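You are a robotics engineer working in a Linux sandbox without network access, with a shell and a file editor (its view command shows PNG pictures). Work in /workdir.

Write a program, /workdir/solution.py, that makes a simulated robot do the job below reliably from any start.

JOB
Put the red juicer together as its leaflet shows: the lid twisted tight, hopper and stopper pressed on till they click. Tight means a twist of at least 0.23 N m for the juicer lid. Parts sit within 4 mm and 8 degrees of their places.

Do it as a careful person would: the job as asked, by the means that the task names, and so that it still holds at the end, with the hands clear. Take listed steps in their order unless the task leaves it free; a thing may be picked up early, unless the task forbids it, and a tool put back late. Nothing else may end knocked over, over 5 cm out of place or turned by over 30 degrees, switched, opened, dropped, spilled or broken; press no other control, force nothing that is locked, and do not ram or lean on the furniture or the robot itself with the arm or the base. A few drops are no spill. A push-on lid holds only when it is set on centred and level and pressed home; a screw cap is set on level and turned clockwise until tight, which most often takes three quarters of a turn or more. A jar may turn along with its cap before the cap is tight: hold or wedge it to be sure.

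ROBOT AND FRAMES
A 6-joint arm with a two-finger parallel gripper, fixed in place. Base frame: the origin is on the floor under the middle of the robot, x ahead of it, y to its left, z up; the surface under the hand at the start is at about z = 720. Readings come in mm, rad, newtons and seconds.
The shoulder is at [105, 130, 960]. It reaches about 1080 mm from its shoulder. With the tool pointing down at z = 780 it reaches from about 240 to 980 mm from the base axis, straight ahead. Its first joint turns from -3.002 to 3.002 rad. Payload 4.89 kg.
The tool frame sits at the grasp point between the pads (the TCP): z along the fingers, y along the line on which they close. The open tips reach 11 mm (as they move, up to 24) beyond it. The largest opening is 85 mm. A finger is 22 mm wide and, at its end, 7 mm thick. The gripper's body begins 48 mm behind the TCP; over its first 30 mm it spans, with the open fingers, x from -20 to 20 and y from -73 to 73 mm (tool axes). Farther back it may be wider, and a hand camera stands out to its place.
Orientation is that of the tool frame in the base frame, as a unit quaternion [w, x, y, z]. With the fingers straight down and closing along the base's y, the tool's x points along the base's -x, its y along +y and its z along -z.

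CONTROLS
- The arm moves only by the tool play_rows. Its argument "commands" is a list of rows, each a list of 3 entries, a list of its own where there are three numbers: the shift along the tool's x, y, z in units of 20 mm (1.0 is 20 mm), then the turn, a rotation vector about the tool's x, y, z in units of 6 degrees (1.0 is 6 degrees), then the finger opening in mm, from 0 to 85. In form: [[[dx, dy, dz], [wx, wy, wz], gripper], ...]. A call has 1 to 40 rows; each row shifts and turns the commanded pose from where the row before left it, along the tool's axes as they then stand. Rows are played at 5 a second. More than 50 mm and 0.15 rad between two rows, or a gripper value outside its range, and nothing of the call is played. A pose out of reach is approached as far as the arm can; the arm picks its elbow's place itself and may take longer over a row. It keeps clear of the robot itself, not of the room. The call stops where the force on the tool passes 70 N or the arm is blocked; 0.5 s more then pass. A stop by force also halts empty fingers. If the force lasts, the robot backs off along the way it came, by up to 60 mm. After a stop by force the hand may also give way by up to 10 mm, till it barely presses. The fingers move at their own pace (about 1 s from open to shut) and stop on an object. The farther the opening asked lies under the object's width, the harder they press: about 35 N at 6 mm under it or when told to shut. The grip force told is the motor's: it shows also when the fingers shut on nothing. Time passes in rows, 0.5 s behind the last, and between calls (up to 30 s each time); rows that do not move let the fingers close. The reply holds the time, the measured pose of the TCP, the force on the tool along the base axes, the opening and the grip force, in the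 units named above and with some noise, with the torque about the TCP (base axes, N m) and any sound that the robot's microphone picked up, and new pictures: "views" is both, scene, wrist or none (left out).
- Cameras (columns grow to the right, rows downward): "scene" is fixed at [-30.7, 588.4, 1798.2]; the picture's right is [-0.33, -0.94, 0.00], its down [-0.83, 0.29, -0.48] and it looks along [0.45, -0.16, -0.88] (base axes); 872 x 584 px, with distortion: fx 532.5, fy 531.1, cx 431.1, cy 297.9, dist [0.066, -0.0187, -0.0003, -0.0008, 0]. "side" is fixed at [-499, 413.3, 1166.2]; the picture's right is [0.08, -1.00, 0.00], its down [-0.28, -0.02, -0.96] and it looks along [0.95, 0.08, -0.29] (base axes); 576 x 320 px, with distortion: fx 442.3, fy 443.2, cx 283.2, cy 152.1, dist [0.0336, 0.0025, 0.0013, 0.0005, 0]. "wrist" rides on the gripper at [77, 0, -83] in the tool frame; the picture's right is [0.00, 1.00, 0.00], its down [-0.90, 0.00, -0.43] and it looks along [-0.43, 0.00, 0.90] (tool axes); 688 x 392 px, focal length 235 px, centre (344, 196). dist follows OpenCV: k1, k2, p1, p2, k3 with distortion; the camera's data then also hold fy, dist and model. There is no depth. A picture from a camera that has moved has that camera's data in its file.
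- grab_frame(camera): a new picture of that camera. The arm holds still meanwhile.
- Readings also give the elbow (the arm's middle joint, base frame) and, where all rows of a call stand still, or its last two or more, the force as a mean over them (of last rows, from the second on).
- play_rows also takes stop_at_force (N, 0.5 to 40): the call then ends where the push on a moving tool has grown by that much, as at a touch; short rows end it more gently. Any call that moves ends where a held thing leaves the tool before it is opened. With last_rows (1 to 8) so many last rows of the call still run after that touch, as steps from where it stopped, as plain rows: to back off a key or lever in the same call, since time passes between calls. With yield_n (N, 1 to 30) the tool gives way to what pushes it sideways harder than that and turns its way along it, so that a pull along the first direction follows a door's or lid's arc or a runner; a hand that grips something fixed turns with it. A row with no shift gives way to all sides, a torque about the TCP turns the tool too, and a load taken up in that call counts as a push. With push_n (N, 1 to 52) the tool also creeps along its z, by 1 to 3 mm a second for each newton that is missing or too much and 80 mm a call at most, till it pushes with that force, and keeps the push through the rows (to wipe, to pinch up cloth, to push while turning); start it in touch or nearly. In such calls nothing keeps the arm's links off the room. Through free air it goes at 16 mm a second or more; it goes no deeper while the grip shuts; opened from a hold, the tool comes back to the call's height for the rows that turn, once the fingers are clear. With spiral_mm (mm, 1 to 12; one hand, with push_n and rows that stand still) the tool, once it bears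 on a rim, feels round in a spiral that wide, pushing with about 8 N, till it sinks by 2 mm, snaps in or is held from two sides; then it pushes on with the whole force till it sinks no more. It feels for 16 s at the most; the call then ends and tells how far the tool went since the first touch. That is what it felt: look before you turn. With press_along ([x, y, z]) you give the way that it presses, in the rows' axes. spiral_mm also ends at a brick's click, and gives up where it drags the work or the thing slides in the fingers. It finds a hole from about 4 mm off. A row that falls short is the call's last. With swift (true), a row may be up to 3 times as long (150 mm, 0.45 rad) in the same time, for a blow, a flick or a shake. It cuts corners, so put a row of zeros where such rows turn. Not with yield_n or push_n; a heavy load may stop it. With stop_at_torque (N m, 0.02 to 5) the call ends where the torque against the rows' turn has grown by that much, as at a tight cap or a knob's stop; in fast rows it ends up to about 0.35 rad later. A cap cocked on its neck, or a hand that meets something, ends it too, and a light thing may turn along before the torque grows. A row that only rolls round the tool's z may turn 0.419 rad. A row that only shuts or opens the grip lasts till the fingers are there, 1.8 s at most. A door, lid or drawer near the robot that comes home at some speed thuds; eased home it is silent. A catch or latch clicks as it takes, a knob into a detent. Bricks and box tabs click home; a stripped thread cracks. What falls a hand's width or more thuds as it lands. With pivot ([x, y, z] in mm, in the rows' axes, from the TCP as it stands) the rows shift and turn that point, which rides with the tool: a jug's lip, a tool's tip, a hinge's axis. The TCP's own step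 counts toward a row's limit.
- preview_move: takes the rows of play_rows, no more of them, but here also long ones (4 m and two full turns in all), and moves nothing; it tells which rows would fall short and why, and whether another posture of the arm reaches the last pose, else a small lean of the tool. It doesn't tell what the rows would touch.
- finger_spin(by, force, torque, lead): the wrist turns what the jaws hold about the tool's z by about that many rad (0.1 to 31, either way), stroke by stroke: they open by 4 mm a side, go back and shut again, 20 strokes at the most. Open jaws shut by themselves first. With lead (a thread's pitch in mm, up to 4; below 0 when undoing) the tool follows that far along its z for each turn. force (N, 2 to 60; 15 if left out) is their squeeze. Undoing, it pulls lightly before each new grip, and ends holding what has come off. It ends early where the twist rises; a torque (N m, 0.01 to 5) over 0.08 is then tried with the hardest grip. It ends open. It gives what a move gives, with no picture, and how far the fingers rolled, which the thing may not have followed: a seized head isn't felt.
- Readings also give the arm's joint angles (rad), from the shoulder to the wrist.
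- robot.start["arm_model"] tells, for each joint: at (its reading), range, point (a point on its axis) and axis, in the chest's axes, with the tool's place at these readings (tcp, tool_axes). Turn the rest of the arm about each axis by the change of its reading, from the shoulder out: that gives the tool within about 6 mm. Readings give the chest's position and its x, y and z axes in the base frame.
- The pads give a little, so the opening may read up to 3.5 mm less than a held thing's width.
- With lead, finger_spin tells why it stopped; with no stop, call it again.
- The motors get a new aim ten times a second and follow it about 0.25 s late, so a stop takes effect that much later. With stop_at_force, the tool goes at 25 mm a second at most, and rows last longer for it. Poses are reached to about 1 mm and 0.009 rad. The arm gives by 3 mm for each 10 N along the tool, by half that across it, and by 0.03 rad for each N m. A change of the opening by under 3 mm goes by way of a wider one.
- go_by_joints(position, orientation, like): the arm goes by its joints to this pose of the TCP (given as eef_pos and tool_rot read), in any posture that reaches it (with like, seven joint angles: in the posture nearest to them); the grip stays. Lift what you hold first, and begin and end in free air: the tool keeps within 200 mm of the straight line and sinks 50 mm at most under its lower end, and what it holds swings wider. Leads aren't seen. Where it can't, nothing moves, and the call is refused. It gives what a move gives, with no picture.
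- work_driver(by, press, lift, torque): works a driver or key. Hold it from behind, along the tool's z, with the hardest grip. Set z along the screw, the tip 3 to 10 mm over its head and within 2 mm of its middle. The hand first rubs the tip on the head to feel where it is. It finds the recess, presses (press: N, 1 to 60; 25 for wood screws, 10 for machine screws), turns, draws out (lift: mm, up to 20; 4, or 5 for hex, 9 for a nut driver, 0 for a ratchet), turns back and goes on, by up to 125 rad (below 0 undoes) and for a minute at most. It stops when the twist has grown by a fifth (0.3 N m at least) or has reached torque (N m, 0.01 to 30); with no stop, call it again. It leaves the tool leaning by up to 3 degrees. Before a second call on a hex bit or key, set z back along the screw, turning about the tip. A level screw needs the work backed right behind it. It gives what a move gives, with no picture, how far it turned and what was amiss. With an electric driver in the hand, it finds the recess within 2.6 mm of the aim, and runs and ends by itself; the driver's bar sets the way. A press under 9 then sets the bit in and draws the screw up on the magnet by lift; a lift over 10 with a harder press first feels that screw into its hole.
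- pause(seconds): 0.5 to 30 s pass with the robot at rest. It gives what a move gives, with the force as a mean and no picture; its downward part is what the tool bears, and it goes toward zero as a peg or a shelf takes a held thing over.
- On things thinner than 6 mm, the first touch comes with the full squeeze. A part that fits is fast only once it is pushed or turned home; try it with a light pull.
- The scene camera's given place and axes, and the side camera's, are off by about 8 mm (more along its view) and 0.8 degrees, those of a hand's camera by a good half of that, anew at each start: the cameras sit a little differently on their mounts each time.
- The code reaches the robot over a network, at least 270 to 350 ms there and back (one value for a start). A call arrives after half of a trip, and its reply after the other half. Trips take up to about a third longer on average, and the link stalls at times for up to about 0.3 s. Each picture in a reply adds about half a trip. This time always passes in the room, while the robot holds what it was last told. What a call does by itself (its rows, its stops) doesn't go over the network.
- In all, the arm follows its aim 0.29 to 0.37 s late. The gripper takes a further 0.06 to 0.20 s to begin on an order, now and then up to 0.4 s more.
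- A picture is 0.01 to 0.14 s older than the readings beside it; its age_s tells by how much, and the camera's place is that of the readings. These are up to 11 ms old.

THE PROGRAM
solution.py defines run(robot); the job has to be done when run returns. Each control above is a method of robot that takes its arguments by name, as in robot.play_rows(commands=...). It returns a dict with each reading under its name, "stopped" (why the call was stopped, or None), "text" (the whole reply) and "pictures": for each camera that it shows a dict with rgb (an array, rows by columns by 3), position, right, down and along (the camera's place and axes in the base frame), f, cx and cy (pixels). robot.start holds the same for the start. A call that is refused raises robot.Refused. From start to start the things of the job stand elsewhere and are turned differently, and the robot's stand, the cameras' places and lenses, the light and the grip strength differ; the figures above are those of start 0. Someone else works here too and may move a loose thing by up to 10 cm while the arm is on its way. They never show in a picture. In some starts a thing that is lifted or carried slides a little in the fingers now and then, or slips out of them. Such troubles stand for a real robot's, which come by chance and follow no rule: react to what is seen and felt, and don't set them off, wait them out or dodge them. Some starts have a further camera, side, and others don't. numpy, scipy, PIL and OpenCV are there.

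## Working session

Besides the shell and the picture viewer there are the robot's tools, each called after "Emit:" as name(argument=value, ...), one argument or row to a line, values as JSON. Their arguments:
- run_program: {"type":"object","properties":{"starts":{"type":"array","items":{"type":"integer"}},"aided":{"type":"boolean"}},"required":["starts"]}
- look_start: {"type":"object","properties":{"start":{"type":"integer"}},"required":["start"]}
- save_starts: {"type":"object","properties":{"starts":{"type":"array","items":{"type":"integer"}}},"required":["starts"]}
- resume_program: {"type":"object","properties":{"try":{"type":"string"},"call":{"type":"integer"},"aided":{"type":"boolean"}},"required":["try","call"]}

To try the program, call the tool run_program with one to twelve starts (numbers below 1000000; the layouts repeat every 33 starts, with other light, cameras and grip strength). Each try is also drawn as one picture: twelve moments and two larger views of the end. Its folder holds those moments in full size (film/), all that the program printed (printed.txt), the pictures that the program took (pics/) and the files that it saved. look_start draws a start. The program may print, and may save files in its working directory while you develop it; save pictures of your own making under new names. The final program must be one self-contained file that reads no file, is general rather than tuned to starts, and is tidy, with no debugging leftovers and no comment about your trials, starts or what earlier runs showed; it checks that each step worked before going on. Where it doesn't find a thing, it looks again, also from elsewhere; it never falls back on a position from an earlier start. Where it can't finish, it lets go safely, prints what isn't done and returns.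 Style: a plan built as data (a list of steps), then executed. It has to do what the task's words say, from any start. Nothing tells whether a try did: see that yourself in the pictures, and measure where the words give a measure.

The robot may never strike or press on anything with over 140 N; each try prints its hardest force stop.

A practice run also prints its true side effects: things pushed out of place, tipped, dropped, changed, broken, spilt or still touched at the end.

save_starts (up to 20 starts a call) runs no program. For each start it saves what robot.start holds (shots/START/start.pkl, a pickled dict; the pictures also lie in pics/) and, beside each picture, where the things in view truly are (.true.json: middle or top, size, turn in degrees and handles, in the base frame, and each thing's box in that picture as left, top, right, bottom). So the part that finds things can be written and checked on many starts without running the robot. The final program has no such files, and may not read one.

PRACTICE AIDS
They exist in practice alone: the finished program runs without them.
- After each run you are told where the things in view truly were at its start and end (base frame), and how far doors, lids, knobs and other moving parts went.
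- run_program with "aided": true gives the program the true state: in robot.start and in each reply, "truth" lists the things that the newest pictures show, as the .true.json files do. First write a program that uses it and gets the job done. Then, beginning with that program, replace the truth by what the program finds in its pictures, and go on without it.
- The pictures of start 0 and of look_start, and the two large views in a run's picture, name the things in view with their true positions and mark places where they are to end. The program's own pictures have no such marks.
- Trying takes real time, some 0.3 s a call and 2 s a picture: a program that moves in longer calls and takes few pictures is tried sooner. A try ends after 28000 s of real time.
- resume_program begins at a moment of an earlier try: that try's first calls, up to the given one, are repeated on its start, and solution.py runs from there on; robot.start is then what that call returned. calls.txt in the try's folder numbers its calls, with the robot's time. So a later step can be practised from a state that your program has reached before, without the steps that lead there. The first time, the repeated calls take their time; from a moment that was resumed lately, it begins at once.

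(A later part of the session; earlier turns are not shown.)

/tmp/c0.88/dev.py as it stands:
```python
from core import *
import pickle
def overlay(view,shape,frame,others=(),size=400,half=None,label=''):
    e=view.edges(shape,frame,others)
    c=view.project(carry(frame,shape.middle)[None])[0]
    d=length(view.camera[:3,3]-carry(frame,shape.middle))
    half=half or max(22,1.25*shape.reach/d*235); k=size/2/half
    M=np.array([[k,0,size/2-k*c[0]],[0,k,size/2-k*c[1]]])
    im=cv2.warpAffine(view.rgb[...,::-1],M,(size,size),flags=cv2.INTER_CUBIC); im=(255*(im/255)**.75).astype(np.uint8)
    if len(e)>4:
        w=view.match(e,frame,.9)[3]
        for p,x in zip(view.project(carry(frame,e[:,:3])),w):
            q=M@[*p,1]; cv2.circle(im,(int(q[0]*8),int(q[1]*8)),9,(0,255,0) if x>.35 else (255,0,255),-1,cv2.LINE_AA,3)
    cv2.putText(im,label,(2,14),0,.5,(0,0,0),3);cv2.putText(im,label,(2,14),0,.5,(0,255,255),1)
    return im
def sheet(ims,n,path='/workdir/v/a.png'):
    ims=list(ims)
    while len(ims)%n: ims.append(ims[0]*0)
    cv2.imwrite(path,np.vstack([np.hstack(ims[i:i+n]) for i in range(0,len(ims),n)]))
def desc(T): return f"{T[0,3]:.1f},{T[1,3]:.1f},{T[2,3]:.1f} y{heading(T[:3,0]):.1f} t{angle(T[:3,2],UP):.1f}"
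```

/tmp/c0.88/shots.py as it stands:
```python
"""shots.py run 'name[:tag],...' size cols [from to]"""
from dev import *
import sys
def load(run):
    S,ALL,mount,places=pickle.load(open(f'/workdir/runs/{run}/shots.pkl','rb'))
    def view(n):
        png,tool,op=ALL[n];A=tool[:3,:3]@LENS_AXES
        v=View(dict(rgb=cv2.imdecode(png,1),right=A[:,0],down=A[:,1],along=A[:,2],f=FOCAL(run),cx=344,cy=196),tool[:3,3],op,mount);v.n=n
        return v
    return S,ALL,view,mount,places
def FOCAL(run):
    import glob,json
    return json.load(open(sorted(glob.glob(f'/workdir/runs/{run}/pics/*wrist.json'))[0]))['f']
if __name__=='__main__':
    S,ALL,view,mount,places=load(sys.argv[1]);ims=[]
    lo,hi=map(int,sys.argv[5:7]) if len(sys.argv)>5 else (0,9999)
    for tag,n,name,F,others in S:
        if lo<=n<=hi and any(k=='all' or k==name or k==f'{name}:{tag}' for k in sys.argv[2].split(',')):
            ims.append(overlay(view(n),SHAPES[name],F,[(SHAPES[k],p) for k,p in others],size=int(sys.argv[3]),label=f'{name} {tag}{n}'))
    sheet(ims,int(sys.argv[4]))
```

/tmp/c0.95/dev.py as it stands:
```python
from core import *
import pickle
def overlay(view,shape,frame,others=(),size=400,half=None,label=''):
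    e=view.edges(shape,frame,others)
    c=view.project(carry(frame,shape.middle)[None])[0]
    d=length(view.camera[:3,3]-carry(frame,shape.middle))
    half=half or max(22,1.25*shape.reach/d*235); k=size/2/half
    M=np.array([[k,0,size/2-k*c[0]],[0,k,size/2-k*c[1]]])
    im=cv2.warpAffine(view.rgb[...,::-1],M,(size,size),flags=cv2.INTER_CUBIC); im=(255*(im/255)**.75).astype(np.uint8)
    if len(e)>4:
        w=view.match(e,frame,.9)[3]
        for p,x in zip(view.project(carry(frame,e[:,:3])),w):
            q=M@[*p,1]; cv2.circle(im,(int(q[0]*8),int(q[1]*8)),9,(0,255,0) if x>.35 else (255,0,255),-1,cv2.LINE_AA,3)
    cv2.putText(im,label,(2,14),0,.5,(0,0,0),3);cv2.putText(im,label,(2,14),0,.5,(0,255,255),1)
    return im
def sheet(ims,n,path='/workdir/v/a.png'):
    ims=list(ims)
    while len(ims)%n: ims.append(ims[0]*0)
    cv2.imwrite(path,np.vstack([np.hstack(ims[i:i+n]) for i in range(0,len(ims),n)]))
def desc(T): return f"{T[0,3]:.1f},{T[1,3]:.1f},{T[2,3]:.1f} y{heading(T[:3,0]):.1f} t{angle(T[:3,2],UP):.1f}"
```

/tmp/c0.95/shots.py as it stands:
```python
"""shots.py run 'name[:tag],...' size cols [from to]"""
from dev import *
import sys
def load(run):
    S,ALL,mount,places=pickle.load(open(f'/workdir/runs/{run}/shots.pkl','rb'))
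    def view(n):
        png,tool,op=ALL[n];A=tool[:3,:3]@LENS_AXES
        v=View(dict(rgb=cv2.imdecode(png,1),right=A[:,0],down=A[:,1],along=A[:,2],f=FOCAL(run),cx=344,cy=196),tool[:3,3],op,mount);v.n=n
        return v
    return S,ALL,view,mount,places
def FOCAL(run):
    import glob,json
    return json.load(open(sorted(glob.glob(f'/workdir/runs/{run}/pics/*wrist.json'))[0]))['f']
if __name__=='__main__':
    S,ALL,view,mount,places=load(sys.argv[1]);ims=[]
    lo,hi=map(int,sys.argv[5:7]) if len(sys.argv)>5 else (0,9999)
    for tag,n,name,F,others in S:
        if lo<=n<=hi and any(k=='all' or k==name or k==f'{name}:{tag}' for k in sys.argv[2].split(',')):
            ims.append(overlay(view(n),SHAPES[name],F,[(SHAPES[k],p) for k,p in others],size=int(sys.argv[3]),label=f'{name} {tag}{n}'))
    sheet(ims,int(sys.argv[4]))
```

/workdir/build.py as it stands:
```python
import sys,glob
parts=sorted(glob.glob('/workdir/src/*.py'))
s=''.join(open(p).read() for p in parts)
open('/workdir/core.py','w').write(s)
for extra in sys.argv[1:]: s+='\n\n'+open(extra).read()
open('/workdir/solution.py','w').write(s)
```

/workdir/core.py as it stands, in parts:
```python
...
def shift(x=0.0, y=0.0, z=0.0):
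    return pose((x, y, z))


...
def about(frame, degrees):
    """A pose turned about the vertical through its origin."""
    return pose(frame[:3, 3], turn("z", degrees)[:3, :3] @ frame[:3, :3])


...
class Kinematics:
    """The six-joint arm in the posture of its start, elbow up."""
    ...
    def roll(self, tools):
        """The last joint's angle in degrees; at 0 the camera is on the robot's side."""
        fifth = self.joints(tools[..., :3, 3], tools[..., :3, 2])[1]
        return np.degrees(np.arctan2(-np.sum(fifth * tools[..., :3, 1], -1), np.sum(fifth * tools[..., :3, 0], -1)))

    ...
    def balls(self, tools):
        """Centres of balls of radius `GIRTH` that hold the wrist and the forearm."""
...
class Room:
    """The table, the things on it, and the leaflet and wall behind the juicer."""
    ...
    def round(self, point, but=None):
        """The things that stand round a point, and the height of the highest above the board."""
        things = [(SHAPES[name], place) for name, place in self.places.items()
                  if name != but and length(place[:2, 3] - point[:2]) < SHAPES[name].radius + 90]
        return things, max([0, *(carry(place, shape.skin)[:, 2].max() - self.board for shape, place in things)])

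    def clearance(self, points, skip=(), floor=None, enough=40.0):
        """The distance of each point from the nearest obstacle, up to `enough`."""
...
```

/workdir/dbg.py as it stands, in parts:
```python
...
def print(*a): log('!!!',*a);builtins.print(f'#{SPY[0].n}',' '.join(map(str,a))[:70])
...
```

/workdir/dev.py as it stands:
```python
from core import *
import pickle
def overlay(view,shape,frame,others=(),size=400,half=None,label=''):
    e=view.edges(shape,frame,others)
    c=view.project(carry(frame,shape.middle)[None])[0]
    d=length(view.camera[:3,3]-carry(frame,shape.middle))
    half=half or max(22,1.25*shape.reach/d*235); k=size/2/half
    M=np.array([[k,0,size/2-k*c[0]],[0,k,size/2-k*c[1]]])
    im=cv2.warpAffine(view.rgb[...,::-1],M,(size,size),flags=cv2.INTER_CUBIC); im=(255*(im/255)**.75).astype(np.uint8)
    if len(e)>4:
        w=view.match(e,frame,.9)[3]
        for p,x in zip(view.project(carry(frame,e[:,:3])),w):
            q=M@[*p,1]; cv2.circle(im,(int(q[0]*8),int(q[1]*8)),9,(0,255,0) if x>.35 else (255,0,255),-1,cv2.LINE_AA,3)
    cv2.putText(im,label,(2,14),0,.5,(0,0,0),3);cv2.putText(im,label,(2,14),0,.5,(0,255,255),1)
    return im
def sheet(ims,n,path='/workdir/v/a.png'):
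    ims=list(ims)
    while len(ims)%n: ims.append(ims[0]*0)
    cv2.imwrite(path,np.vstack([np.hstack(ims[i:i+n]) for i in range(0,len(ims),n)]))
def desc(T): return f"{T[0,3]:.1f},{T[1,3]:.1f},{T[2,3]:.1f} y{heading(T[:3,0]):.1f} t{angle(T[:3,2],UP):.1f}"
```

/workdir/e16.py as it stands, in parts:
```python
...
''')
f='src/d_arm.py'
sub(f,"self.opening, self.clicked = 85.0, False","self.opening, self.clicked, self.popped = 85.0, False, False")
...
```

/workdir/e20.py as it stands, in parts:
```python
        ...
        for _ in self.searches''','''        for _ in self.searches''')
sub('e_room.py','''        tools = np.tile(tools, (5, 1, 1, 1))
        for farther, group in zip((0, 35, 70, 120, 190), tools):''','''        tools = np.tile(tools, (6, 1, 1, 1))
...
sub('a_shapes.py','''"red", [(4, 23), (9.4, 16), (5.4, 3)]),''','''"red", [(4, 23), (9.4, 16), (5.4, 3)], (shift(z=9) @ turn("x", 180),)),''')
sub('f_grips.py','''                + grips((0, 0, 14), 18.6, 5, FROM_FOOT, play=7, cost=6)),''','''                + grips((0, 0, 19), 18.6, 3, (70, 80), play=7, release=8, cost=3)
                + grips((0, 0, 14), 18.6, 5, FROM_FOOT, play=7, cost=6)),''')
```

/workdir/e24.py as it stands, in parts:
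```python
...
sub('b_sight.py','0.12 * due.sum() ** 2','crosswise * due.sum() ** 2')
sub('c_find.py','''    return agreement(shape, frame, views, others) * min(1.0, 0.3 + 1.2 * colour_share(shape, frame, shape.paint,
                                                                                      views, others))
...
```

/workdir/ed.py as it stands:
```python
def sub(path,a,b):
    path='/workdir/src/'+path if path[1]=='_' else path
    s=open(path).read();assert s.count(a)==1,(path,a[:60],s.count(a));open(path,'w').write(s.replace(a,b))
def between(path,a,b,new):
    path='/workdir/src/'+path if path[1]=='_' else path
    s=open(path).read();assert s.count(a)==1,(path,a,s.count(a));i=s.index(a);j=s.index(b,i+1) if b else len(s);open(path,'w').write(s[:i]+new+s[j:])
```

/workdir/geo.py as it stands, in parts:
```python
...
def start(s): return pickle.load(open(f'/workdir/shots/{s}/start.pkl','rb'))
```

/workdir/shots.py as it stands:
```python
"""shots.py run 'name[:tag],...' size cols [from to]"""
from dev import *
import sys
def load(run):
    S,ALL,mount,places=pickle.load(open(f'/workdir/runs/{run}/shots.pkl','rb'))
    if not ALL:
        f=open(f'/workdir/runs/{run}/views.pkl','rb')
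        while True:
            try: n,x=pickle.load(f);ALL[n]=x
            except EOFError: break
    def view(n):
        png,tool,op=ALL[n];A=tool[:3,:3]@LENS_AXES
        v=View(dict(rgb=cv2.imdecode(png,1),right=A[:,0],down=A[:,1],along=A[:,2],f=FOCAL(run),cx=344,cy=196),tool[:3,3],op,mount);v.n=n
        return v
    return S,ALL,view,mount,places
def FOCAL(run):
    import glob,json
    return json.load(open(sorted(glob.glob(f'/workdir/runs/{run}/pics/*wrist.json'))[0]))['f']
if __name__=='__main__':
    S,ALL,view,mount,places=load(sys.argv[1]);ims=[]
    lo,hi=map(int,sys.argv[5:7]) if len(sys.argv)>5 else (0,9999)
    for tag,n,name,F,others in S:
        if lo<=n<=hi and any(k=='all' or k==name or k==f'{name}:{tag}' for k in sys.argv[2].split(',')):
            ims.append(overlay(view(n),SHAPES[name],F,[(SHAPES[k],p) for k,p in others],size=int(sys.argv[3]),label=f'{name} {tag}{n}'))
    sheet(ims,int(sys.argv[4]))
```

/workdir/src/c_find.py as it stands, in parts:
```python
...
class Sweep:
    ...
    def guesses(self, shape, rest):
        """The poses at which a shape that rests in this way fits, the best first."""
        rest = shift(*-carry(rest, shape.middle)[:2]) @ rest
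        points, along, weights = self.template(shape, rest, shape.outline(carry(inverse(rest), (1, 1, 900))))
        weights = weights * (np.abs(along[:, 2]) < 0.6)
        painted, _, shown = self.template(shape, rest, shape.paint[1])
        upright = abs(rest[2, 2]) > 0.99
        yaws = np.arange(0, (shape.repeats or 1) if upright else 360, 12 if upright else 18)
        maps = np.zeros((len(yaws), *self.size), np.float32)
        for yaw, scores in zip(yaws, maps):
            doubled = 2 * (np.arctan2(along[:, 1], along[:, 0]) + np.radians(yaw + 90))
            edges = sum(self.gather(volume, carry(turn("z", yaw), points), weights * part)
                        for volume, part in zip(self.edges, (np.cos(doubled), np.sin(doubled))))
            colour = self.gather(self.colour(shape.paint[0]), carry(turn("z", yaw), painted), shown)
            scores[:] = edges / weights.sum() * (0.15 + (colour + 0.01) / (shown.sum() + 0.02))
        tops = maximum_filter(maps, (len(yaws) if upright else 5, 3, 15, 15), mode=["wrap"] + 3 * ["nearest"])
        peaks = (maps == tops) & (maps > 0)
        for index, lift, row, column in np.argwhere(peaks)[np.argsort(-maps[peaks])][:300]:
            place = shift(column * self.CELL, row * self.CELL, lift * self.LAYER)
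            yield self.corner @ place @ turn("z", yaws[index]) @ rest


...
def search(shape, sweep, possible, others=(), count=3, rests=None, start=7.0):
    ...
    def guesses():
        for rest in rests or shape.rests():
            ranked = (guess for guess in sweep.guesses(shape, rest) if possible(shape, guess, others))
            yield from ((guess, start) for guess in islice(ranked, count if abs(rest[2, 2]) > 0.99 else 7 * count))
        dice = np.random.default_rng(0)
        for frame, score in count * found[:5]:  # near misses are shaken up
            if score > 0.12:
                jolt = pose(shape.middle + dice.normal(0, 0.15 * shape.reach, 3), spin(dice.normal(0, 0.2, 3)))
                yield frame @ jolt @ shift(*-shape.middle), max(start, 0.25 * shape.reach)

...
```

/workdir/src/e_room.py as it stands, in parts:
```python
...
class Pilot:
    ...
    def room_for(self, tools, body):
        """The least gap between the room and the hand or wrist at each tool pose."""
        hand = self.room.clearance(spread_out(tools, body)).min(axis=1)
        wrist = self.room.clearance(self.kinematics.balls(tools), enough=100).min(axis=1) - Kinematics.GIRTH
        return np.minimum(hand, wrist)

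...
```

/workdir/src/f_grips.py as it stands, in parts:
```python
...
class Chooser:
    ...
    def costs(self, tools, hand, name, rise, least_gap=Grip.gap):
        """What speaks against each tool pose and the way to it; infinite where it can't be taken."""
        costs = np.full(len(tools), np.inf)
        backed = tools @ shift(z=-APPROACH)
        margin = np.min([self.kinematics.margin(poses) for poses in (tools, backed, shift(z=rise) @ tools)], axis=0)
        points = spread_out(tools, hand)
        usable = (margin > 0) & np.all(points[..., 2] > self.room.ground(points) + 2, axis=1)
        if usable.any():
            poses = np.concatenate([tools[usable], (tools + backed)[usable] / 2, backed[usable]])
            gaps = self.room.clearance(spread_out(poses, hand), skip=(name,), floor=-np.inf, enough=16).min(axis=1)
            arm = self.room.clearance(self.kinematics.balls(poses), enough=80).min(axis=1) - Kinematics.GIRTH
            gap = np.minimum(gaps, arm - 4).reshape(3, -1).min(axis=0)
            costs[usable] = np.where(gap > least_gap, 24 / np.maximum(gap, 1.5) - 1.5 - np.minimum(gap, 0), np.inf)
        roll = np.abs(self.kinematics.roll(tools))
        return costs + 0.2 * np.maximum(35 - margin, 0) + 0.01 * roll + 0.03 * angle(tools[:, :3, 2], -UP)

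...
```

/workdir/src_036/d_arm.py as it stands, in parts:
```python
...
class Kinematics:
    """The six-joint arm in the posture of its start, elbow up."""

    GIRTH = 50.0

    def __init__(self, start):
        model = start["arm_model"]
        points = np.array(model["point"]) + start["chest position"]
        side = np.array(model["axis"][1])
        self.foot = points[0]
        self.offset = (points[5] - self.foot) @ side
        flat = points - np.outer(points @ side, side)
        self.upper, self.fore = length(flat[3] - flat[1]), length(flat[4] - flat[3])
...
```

```bash
cd /workdir; python3 t69.py strainer,hopper,pusher r > o1.txt; cat > e25.py <<'E'
from ed import sub,between
sub('c_find.py','''        upright = abs(rest[2, 2]) > 0.99
        yaws =''','''        upright = abs(rest[2, 2]) > 0.99
        if not upright:  # the few edges along a lying shape tell most
            lengthwise = np.abs(along @ rest[:3, 2]) > 0.6
            weights[lengthwise] *= np.clip(weights @ ~lengthwise / (weights @ lengthwise + 1), 1, 4)
        yaws =''')
sub('c_find.py','else 7 * count))','else 4 * count))')
sub('c_find.py','''        for frame, score in count * found[:5]:  # near misses are shaken up
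''','''        for frame, score in (entry for _ in range(2) for entry in count * found[:5]):  # near misses are shaken up
''')
E
PYTHONPATH=. python3 e25.py; python3 build.py; python3 t69.py auger,stopper r | cut -c5-;  python3 t69.py strainer,hopper,pusher r > o2.txt; paste <(awk '{print $1,$2,$3,$4,$11}' o1.txt) <(awk '{print $3,$4,$11,"true",$8}' o2.txt) | cut -c10-
```

```text
start187 auger OK  0.38 off 1 true 0.44 col 0.87 [(0, 3, 4)] 4.2s
start187 stopper BAD 0.3 off 9 true 0.36 col 0.89 [(2, 7, 13)] 3.8s
start194 auger OK  0.43 off 1 true 0.48 col 0.8 [(0, 7, 12)] 4.3s
start198 stopper BAD 0.39 off 5 true 0.39 col 0.91 [(1, 6, 34), (2, 5, 38)] 3.7s
start201 stopper BAD 0.42 off 7 true 0.31 col 0.95 [(0, 5, 4)] 4.2s
start202 auger OK  0.38 off 0 true 0.42 col 0.83 [(1, 6, 10)] 5.2s
start202 stopper BAD 0.45 off 4 true 0.39 col 0.97 [(0, 4, 4)] 2.7s
start203 auger OK  0.4 off 3 true 0.44 col 0.76 [(0, 6, 5)] 3.8s
start203 stopper BAD 0.47 off 7 true 0.5 col 0.97 [(0, 5, 6)] 2.4s
start187 auger OK  0.38 off 2 true 0.43 col 0.71 [(0, 3, 3)] 3.3s
start187 stopper BAD 0.35 off 105 true 0.02 col 0.0 [(141, 19, 10)] 2.3s
start194 auger OK  0.45 off 1 true 0.51 col 0.9 [(1, 7, 11)] 5.9s
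start194 stopper BAD 0.41 off 6 true 0.47 col 0.91 [(0, 5, 4)] 3.5s
start201 auger OK  0.25 off 5 true 0.51 col 0.57 [(4, 16, 22)] 4.3s
start201 stopper OK  0.39 off 1 true 0.43 col 0.93 [(0, 5, 10)] 2.0s
start202 auger OK  0.46 off 1 true 0.51 col 0.65 [(0, 5, 8)] 5.0s
start202 stopper BAD 0.45 off 4 true 0.38 col 0.94 [(0, 4, 7)] 2.6s
start206 auger OK  0.47 off 0 true 0.54 col 0.84 [(0, 6, 8)] 4.1s
start206 stopper OK  0.38 off 1 true 0.41 col 0.98 [(1, 6, 7)] 3.3s
start209 auger OK  0.36 off 1 true 0.41 col 0.7 [(6, 4, 4)] 5.6s
start209 stopper BAD 0.39 off 7 true 0.31 col 0.94 [(0, 5, 0)] 2.0s
start210 auger OK  0.5 off 0 true 0.56 col 0.56 [(0, 4, 3)] 6.1s
start210 stopper BAD 0.41 off 6 true 0.4 col 0.97 [(0, 5, 2)] 3.9s
187 strainer OK 0.45 [(0,	OK 0.45 [(0, true 0.51
187 hopper OK 0.47 [(0,	OK 0.47 [(0, true 0.53
187 pusher OK 0.56 [(0,	OK 0.56 [(0, true 0.63
198 strainer OK 0.45 [(0,	OK 0.45 [(0, true 0.51
198 hopper OK 0.49 [(0,	OK 0.49 [(0, true 0.56
198 pusher OK 0.53 [(0,	OK 0.53 [(0, true 0.6
201 strainer OK 0.4 [(0,	OK 0.4 [(0, true 0.45
201 hopper OK 0.45 [(0,	OK 0.45 [(0, true 0.51
201 pusher OK 0.44 [(0,	OK 0.45 [(0, true 0.5
202 strainer OK 0.41 [(0,	OK 0.41 [(0, true 0.47
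202 hopper OK 0.45 [(0,	OK 0.46 [(0, true 0.51
202 pusher OK 0.5 [(0,	OK 0.51 [(0, true 0.57
203 strainer OK 0.5 [(0,	OK 0.5 [(0, true 0.57
203 hopper OK 0.5 [(0,	OK 0.5 [(0, true 0.57
203 pusher OK 0.55 [(0,	OK 0.55 [(0, true 0.63
187 strainer OK 0.43 [(0,	OK 0.43 [(0, true 0.48
187 hopper OK 0.54 [(0,	OK 0.54 [(0, true 0.62
187 pusher OK 0.51 [(0,	OK 0.51 [(0, true 0.59
194 strainer OK 0.47 [(0,	OK 0.48 [(0, true 0.54
194 hopper OK 0.51 [(0,	OK 0.51 [(0, true 0.58
194 pusher OK 0.49 [(0,	OK 0.5 [(0, true 0.55
201 strainer OK 0.4 [(0,	OK 0.4 [(0, true 0.46
201 hopper OK 0.53 [(0,	OK 0.53 [(0, true 0.6
201 pusher OK 0.59 [(0,	OK 0.59 [(0, true 0.67
202 strainer OK 0.42 [(0,	OK 0.42 [(0, true 0.47
202 hopper OK 0.5 [(0,	OK 0.5 [(0, true 0.56
202 pusher OK 0.3 [(0,	OK 0.32 [(0, true 0.27
206 strainer OK 0.5 [(0,	OK 0.5 [(0, true 0.57
206 hopper OK 0.58 [(0,	OK 0.58 [(0, true 0.65
206 pusher OK 0.51 [(0,	OK 0.51 [(0, true 0.58
209 strainer OK 0.41 [(0,	OK 0.42 [(0, true 0.46
209 hopper OK 0.44 [(0,	OK 0.44 [(0, true 0.5
209 pusher OK 0.46 [(0,	OK 0.47 [(0, true 0.52
210 strainer OK 0.42 [(0,	OK 0.42 [(0, true 0.47
210 hopper OK 0.49 [(0,	OK 0.49 [(0, true 0.56
210 pusher OK 0.5 [(0,	OK 0.5 [(0, true 0.57
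```

```bash
cd /workdir; awk '/#12[1-9] /,/#128 /' runs/037_start206/log.txt | cut -c1-330 | head -14; awk '/laid stopper/,0' runs/037_start210/log.txt | grep -E '^(measure|pick|lower|!!!|search)' | cut -c1-110; grep -h -E 'calibrate' runs/037_start20[6]/log.txt
```

```text
  #121 play4  [908.4,-109.8,803.9]F[0.1,0.5,0.7] w13.1
  #122 play3P  [909.8,-109.4,838.7]F[0.3,0.0,-0.3] w13.1
inhand [0.2,1.2,1.6]r[1.3,0.8,-0.0] at 961.2,-106.5,756.1 y-90 t1.3 0.3
  #123 play22P  [936.4,-61.0,800.2]F[0.7,0.2,-0.6] w13.1
inhand [-0.5,1.4,1.8]r[1.4,0.9,-0.0] at 964.9,-148.8,769.4 y-105 t70.4 0.34
  #124 play1 stop4 [937.5,-61.3,777.4]F[0.3,1.6,0.0] w13.1 the forearm leant on something, up to 20 N
  #125 play3  [938.2,-60.8,776.6]F[0.1,-0.1,-0.1] w23.1 the forearm leant on something, up to 24 N
  #126 play1 stop12 [929.6,-47.4,814.0]F[-0.7,0.3,0.4] w23.1 the forearm leant on something, up to 18 N
!!! laid strainer [ 45. 187.] t 71 out 82
   at [ 975. -115.  765.]
  #127 play6  [931.4,-46.6,927.6]F[0.3,0.6,-0.7] w85.3
  #128 play30P  [860.3,-128.1,1097.1]F[0.0,-0.5,0.4] w85.3
  #129 play30P  [930.6,34.0,1055.2]F[0.7,-0.2,0.6] w85.3
   cand [ 975. -116.  765.] t 74 0.5 views [128, 129]
!!! laid stopper [ -14. -118.] t 66 out 67
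search_round stopper [465. 442. 728.] 310 True 477.1,475.8,723.5 y-0 t5.7
measure stopper 477.1,475.8,723.5 y-0 t5.7 0.3
search_round stopper [476. 476. 735.] 180 True 481.7,461.8,738.1 y-154 t91.4
measure stopper 482.0,461.8,737.8 y-154 t91.3 0.49
measure stopper 482.0,461.8,738.0 y-155 t91.3 0.51
measure stopper 482.0,461.8,738.2 y-154 t91.4 0.53
!!! aside stopper
pick stopper w18.6 pitch105 roll-78
measure stopper 482.1,461.8,738.2 y-153 t91.6 0.59
lower 333.0,514.3,737.3 y-15 t90.0 drop 2.0
lowered [-0.5,0.7,0.3]r[0.8,0.1,-0.0]
measure stopper 333.4,513.8,737.9 y-15 t90.3 0.04
search_round stopper [330. 503. 738.] 180 True 340.8,457.2,730.1 y-91 t90.5
measure stopper 340.9,457.0,730.9 y-77 t91.9 0.59
!!! aside stopper
pick stopper w18.6 pitch85 roll-55
measure stopper 340.9,457.0,730.8 y-77 t91.8 0.59
lower 333.0,514.3,737.3 y-15 t90.0 drop 0.0
lowered [1.0,0.3,-0.2]r[-0.8,-1.8,-0.1]
measure stopper 333.5,514.3,736.4 y-23 t88.1 0.04
search_round stopper [331. 503. 737.] 180 True 335.1,458.7,730.3 y4 t90.3
measure stopper 335.5,458.5,730.3 y-49 t92.2 0.58
!!! aside stopper
pick stopper w18.6 pitch85 roll-59
measure stopper 335.4,458.5,730.3 y-49 t92.3 0.58
lower 333.0,514.3,737.3 y-15 t90.0 drop 0.0
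lowered [0.9,-0.6,-0.3]r[-0.1,-0.2,0.4]
measure stopper 333.3,514.6,738.2 y-5 t92.3 0.54
pick stopper w18.6 pitch48 roll-32
measure stopper 333.4,514.5,738.1 y-6 t92.1 0.58
lower 637.6,475.5,873.7 y60 t0.0 drop 4.0
lowered [0.1,0.2,3.2]r[0.2,-0.3,-0.0]
measure stopper 637.1,474.9,874.6 y60 t3.6 0.68
measure stopper 638.4,475.5,873.5 y59 t0.0 0.67
calibrate True 793.8,-72.8,727.6 y-90 t0.5 788.0,-69.5,728.1 y-90 t0.0 [3.9,-4.2,-0.2]r[-0.1,-0.1,0.0]
```

```bash
cd /workdir; cat > t76.py <<'E'
from shots import *
import glob
S,ALL,view,mount,places=load('037_start206')
st=pickle.load(open(sorted(glob.glob('shots/*/start.pkl'))[0],'rb'));K=Kinematics(st)
s=[s for s in S if s[1]==123][0];R=Room();R.places=dict(s[4]);b=R.places['base'];R.bench=b if b[:3,1]@b[:3,3]>0 else about(b,180)
T=shift(1,0,-23.4)@view(123).tool;B=K.balls(T[None])[0]
print(np.round(T,2),K.roll(T));
for p,g in zip(B,R.clearance(B,enough=120)): print(np.round(p),round(g-50,1))
print({k:np.round(v[:3,3]).tolist() for k,v in R.places.items()})
E
python3 t76.py; grep -n -E '^ *12[3-6]' runs/037_start206/calls.txt | head; ls runs/037_start206/film
```

```text
[[-4.000e-01 -9.100e-01  1.300e-01  9.374e+02]
 [-8.800e-01  3.400e-01 -3.200e-01 -6.100e+01]
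 [ 2.500e-01 -2.400e-01 -9.400e-01  7.768e+02]
 [ 0.000e+00  0.000e+00  0.000e+00  1.000e+00]] -77.05425986248983
[ 904.   23. 1025.] 70.0
[909.  11. 990.] 54.6
[913.   0. 957.] 38.8
[868.  22. 997.] 40.7
[829.  27. 990.] 24.8
[788.  33. 983.] 17.3
[804. -10. 987.] 6.5
[798. -49. 987.] 22.3
[793. -89. 987.] 22.9
[ 787. -127.  987.] 6.1
[ 751.  -91. 1005.] 32.9
[ 710.  -86. 1024.] 46.8
[ 670.  -80. 1042.] 70.0
[ 629.  -74. 1061.] 70.0
[ 589.  -68. 1079.] 70.0
{'base': [788.0, -70.0, 728.0], 'auger': [526.0, 17.0, 720.0], 'lid': [595.0, 154.0, 727.0], 'hopper': [893.0, -502.0, 727.0], 'pusher': [556.0, -262.0, 720.0], 'packing ring': [653.0, -170.0, 727.0], 'stopper': [545.0, -156.0, 720.0], 'pulp cup': [789.0, 46.0, 738.0], 'juice jug': [787.0, -184.0, 738.0], 'froth sieve': [787.0, -183.0, 814.0], 'bowl': [788.0, -69.0, 862.0], 'hub seal': [789.0, -69.0, 868.0], 'wiper frame': [789.0, -69.0, 867.0]}
123:123 446.1 s play_rows
124:124 449.3 s play_rows
125:125 451.1 s play_rows
126:126 453.8 s play_rows
00_0s.png
01_51s.png
02_104s.png
03_156s.png
04_219s.png
05_281s.png
06_414s.png
07_515s.png
08_729s.png
09_1016s.png
10_1133s.png
11_1269s.png
```

```bash
cd /workdir; grep -l 'leant on' runs/0[23]*/log.txt; grep -n GIRTH src/*.py; cat > e26.py <<'E'
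from ed import sub,between
sub('d_arm.py','    GIRTH = 50.0\n','    GIRTH = np.repeat([50.0, 58.0], [6, 9])\n')
sub('e_room.py','''        wrist = self.room.clearance(self.kinematics.balls(tools), enough=100).min(axis=1) - Kinematics.GIRTH
        return np.minimum(hand, wrist)''','''        wrist = self.room.clearance(self.kinematics.balls(tools), enough=100) - Kinematics.GIRTH
        return np.minimum(hand, wrist.min(axis=1))''')
sub('f_grips.py','''enough=80).min(axis=1) - Kinematics.GIRTH
            gap = np.minimum(gaps, arm - 4)''','''enough=80) - Kinematics.GIRTH
            gap = np.minimum(gaps, arm.min(axis=1) - 4)''')
E
PYTHONPATH=. python3 e26.py; python3 build.py dbg.py; cp -r src src_038
```

```text
runs/037_start206/log.txt
src/d_arm.py:8:    GIRTH = 50.0
src/d_arm.py:60:        """Centres of balls of radius `GIRTH` that hold the wrist and the forearm."""
src/e_room.py:78:        wrist = self.room.clearance(self.kinematics.balls(tools), enough=100).min(axis=1) - Kinematics.GIRTH
src/f_grips.py:114:            arm = self.room.clearance(self.kinematics.balls(poses), enough=80).min(axis=1) - Kinematics.GIRTH
```

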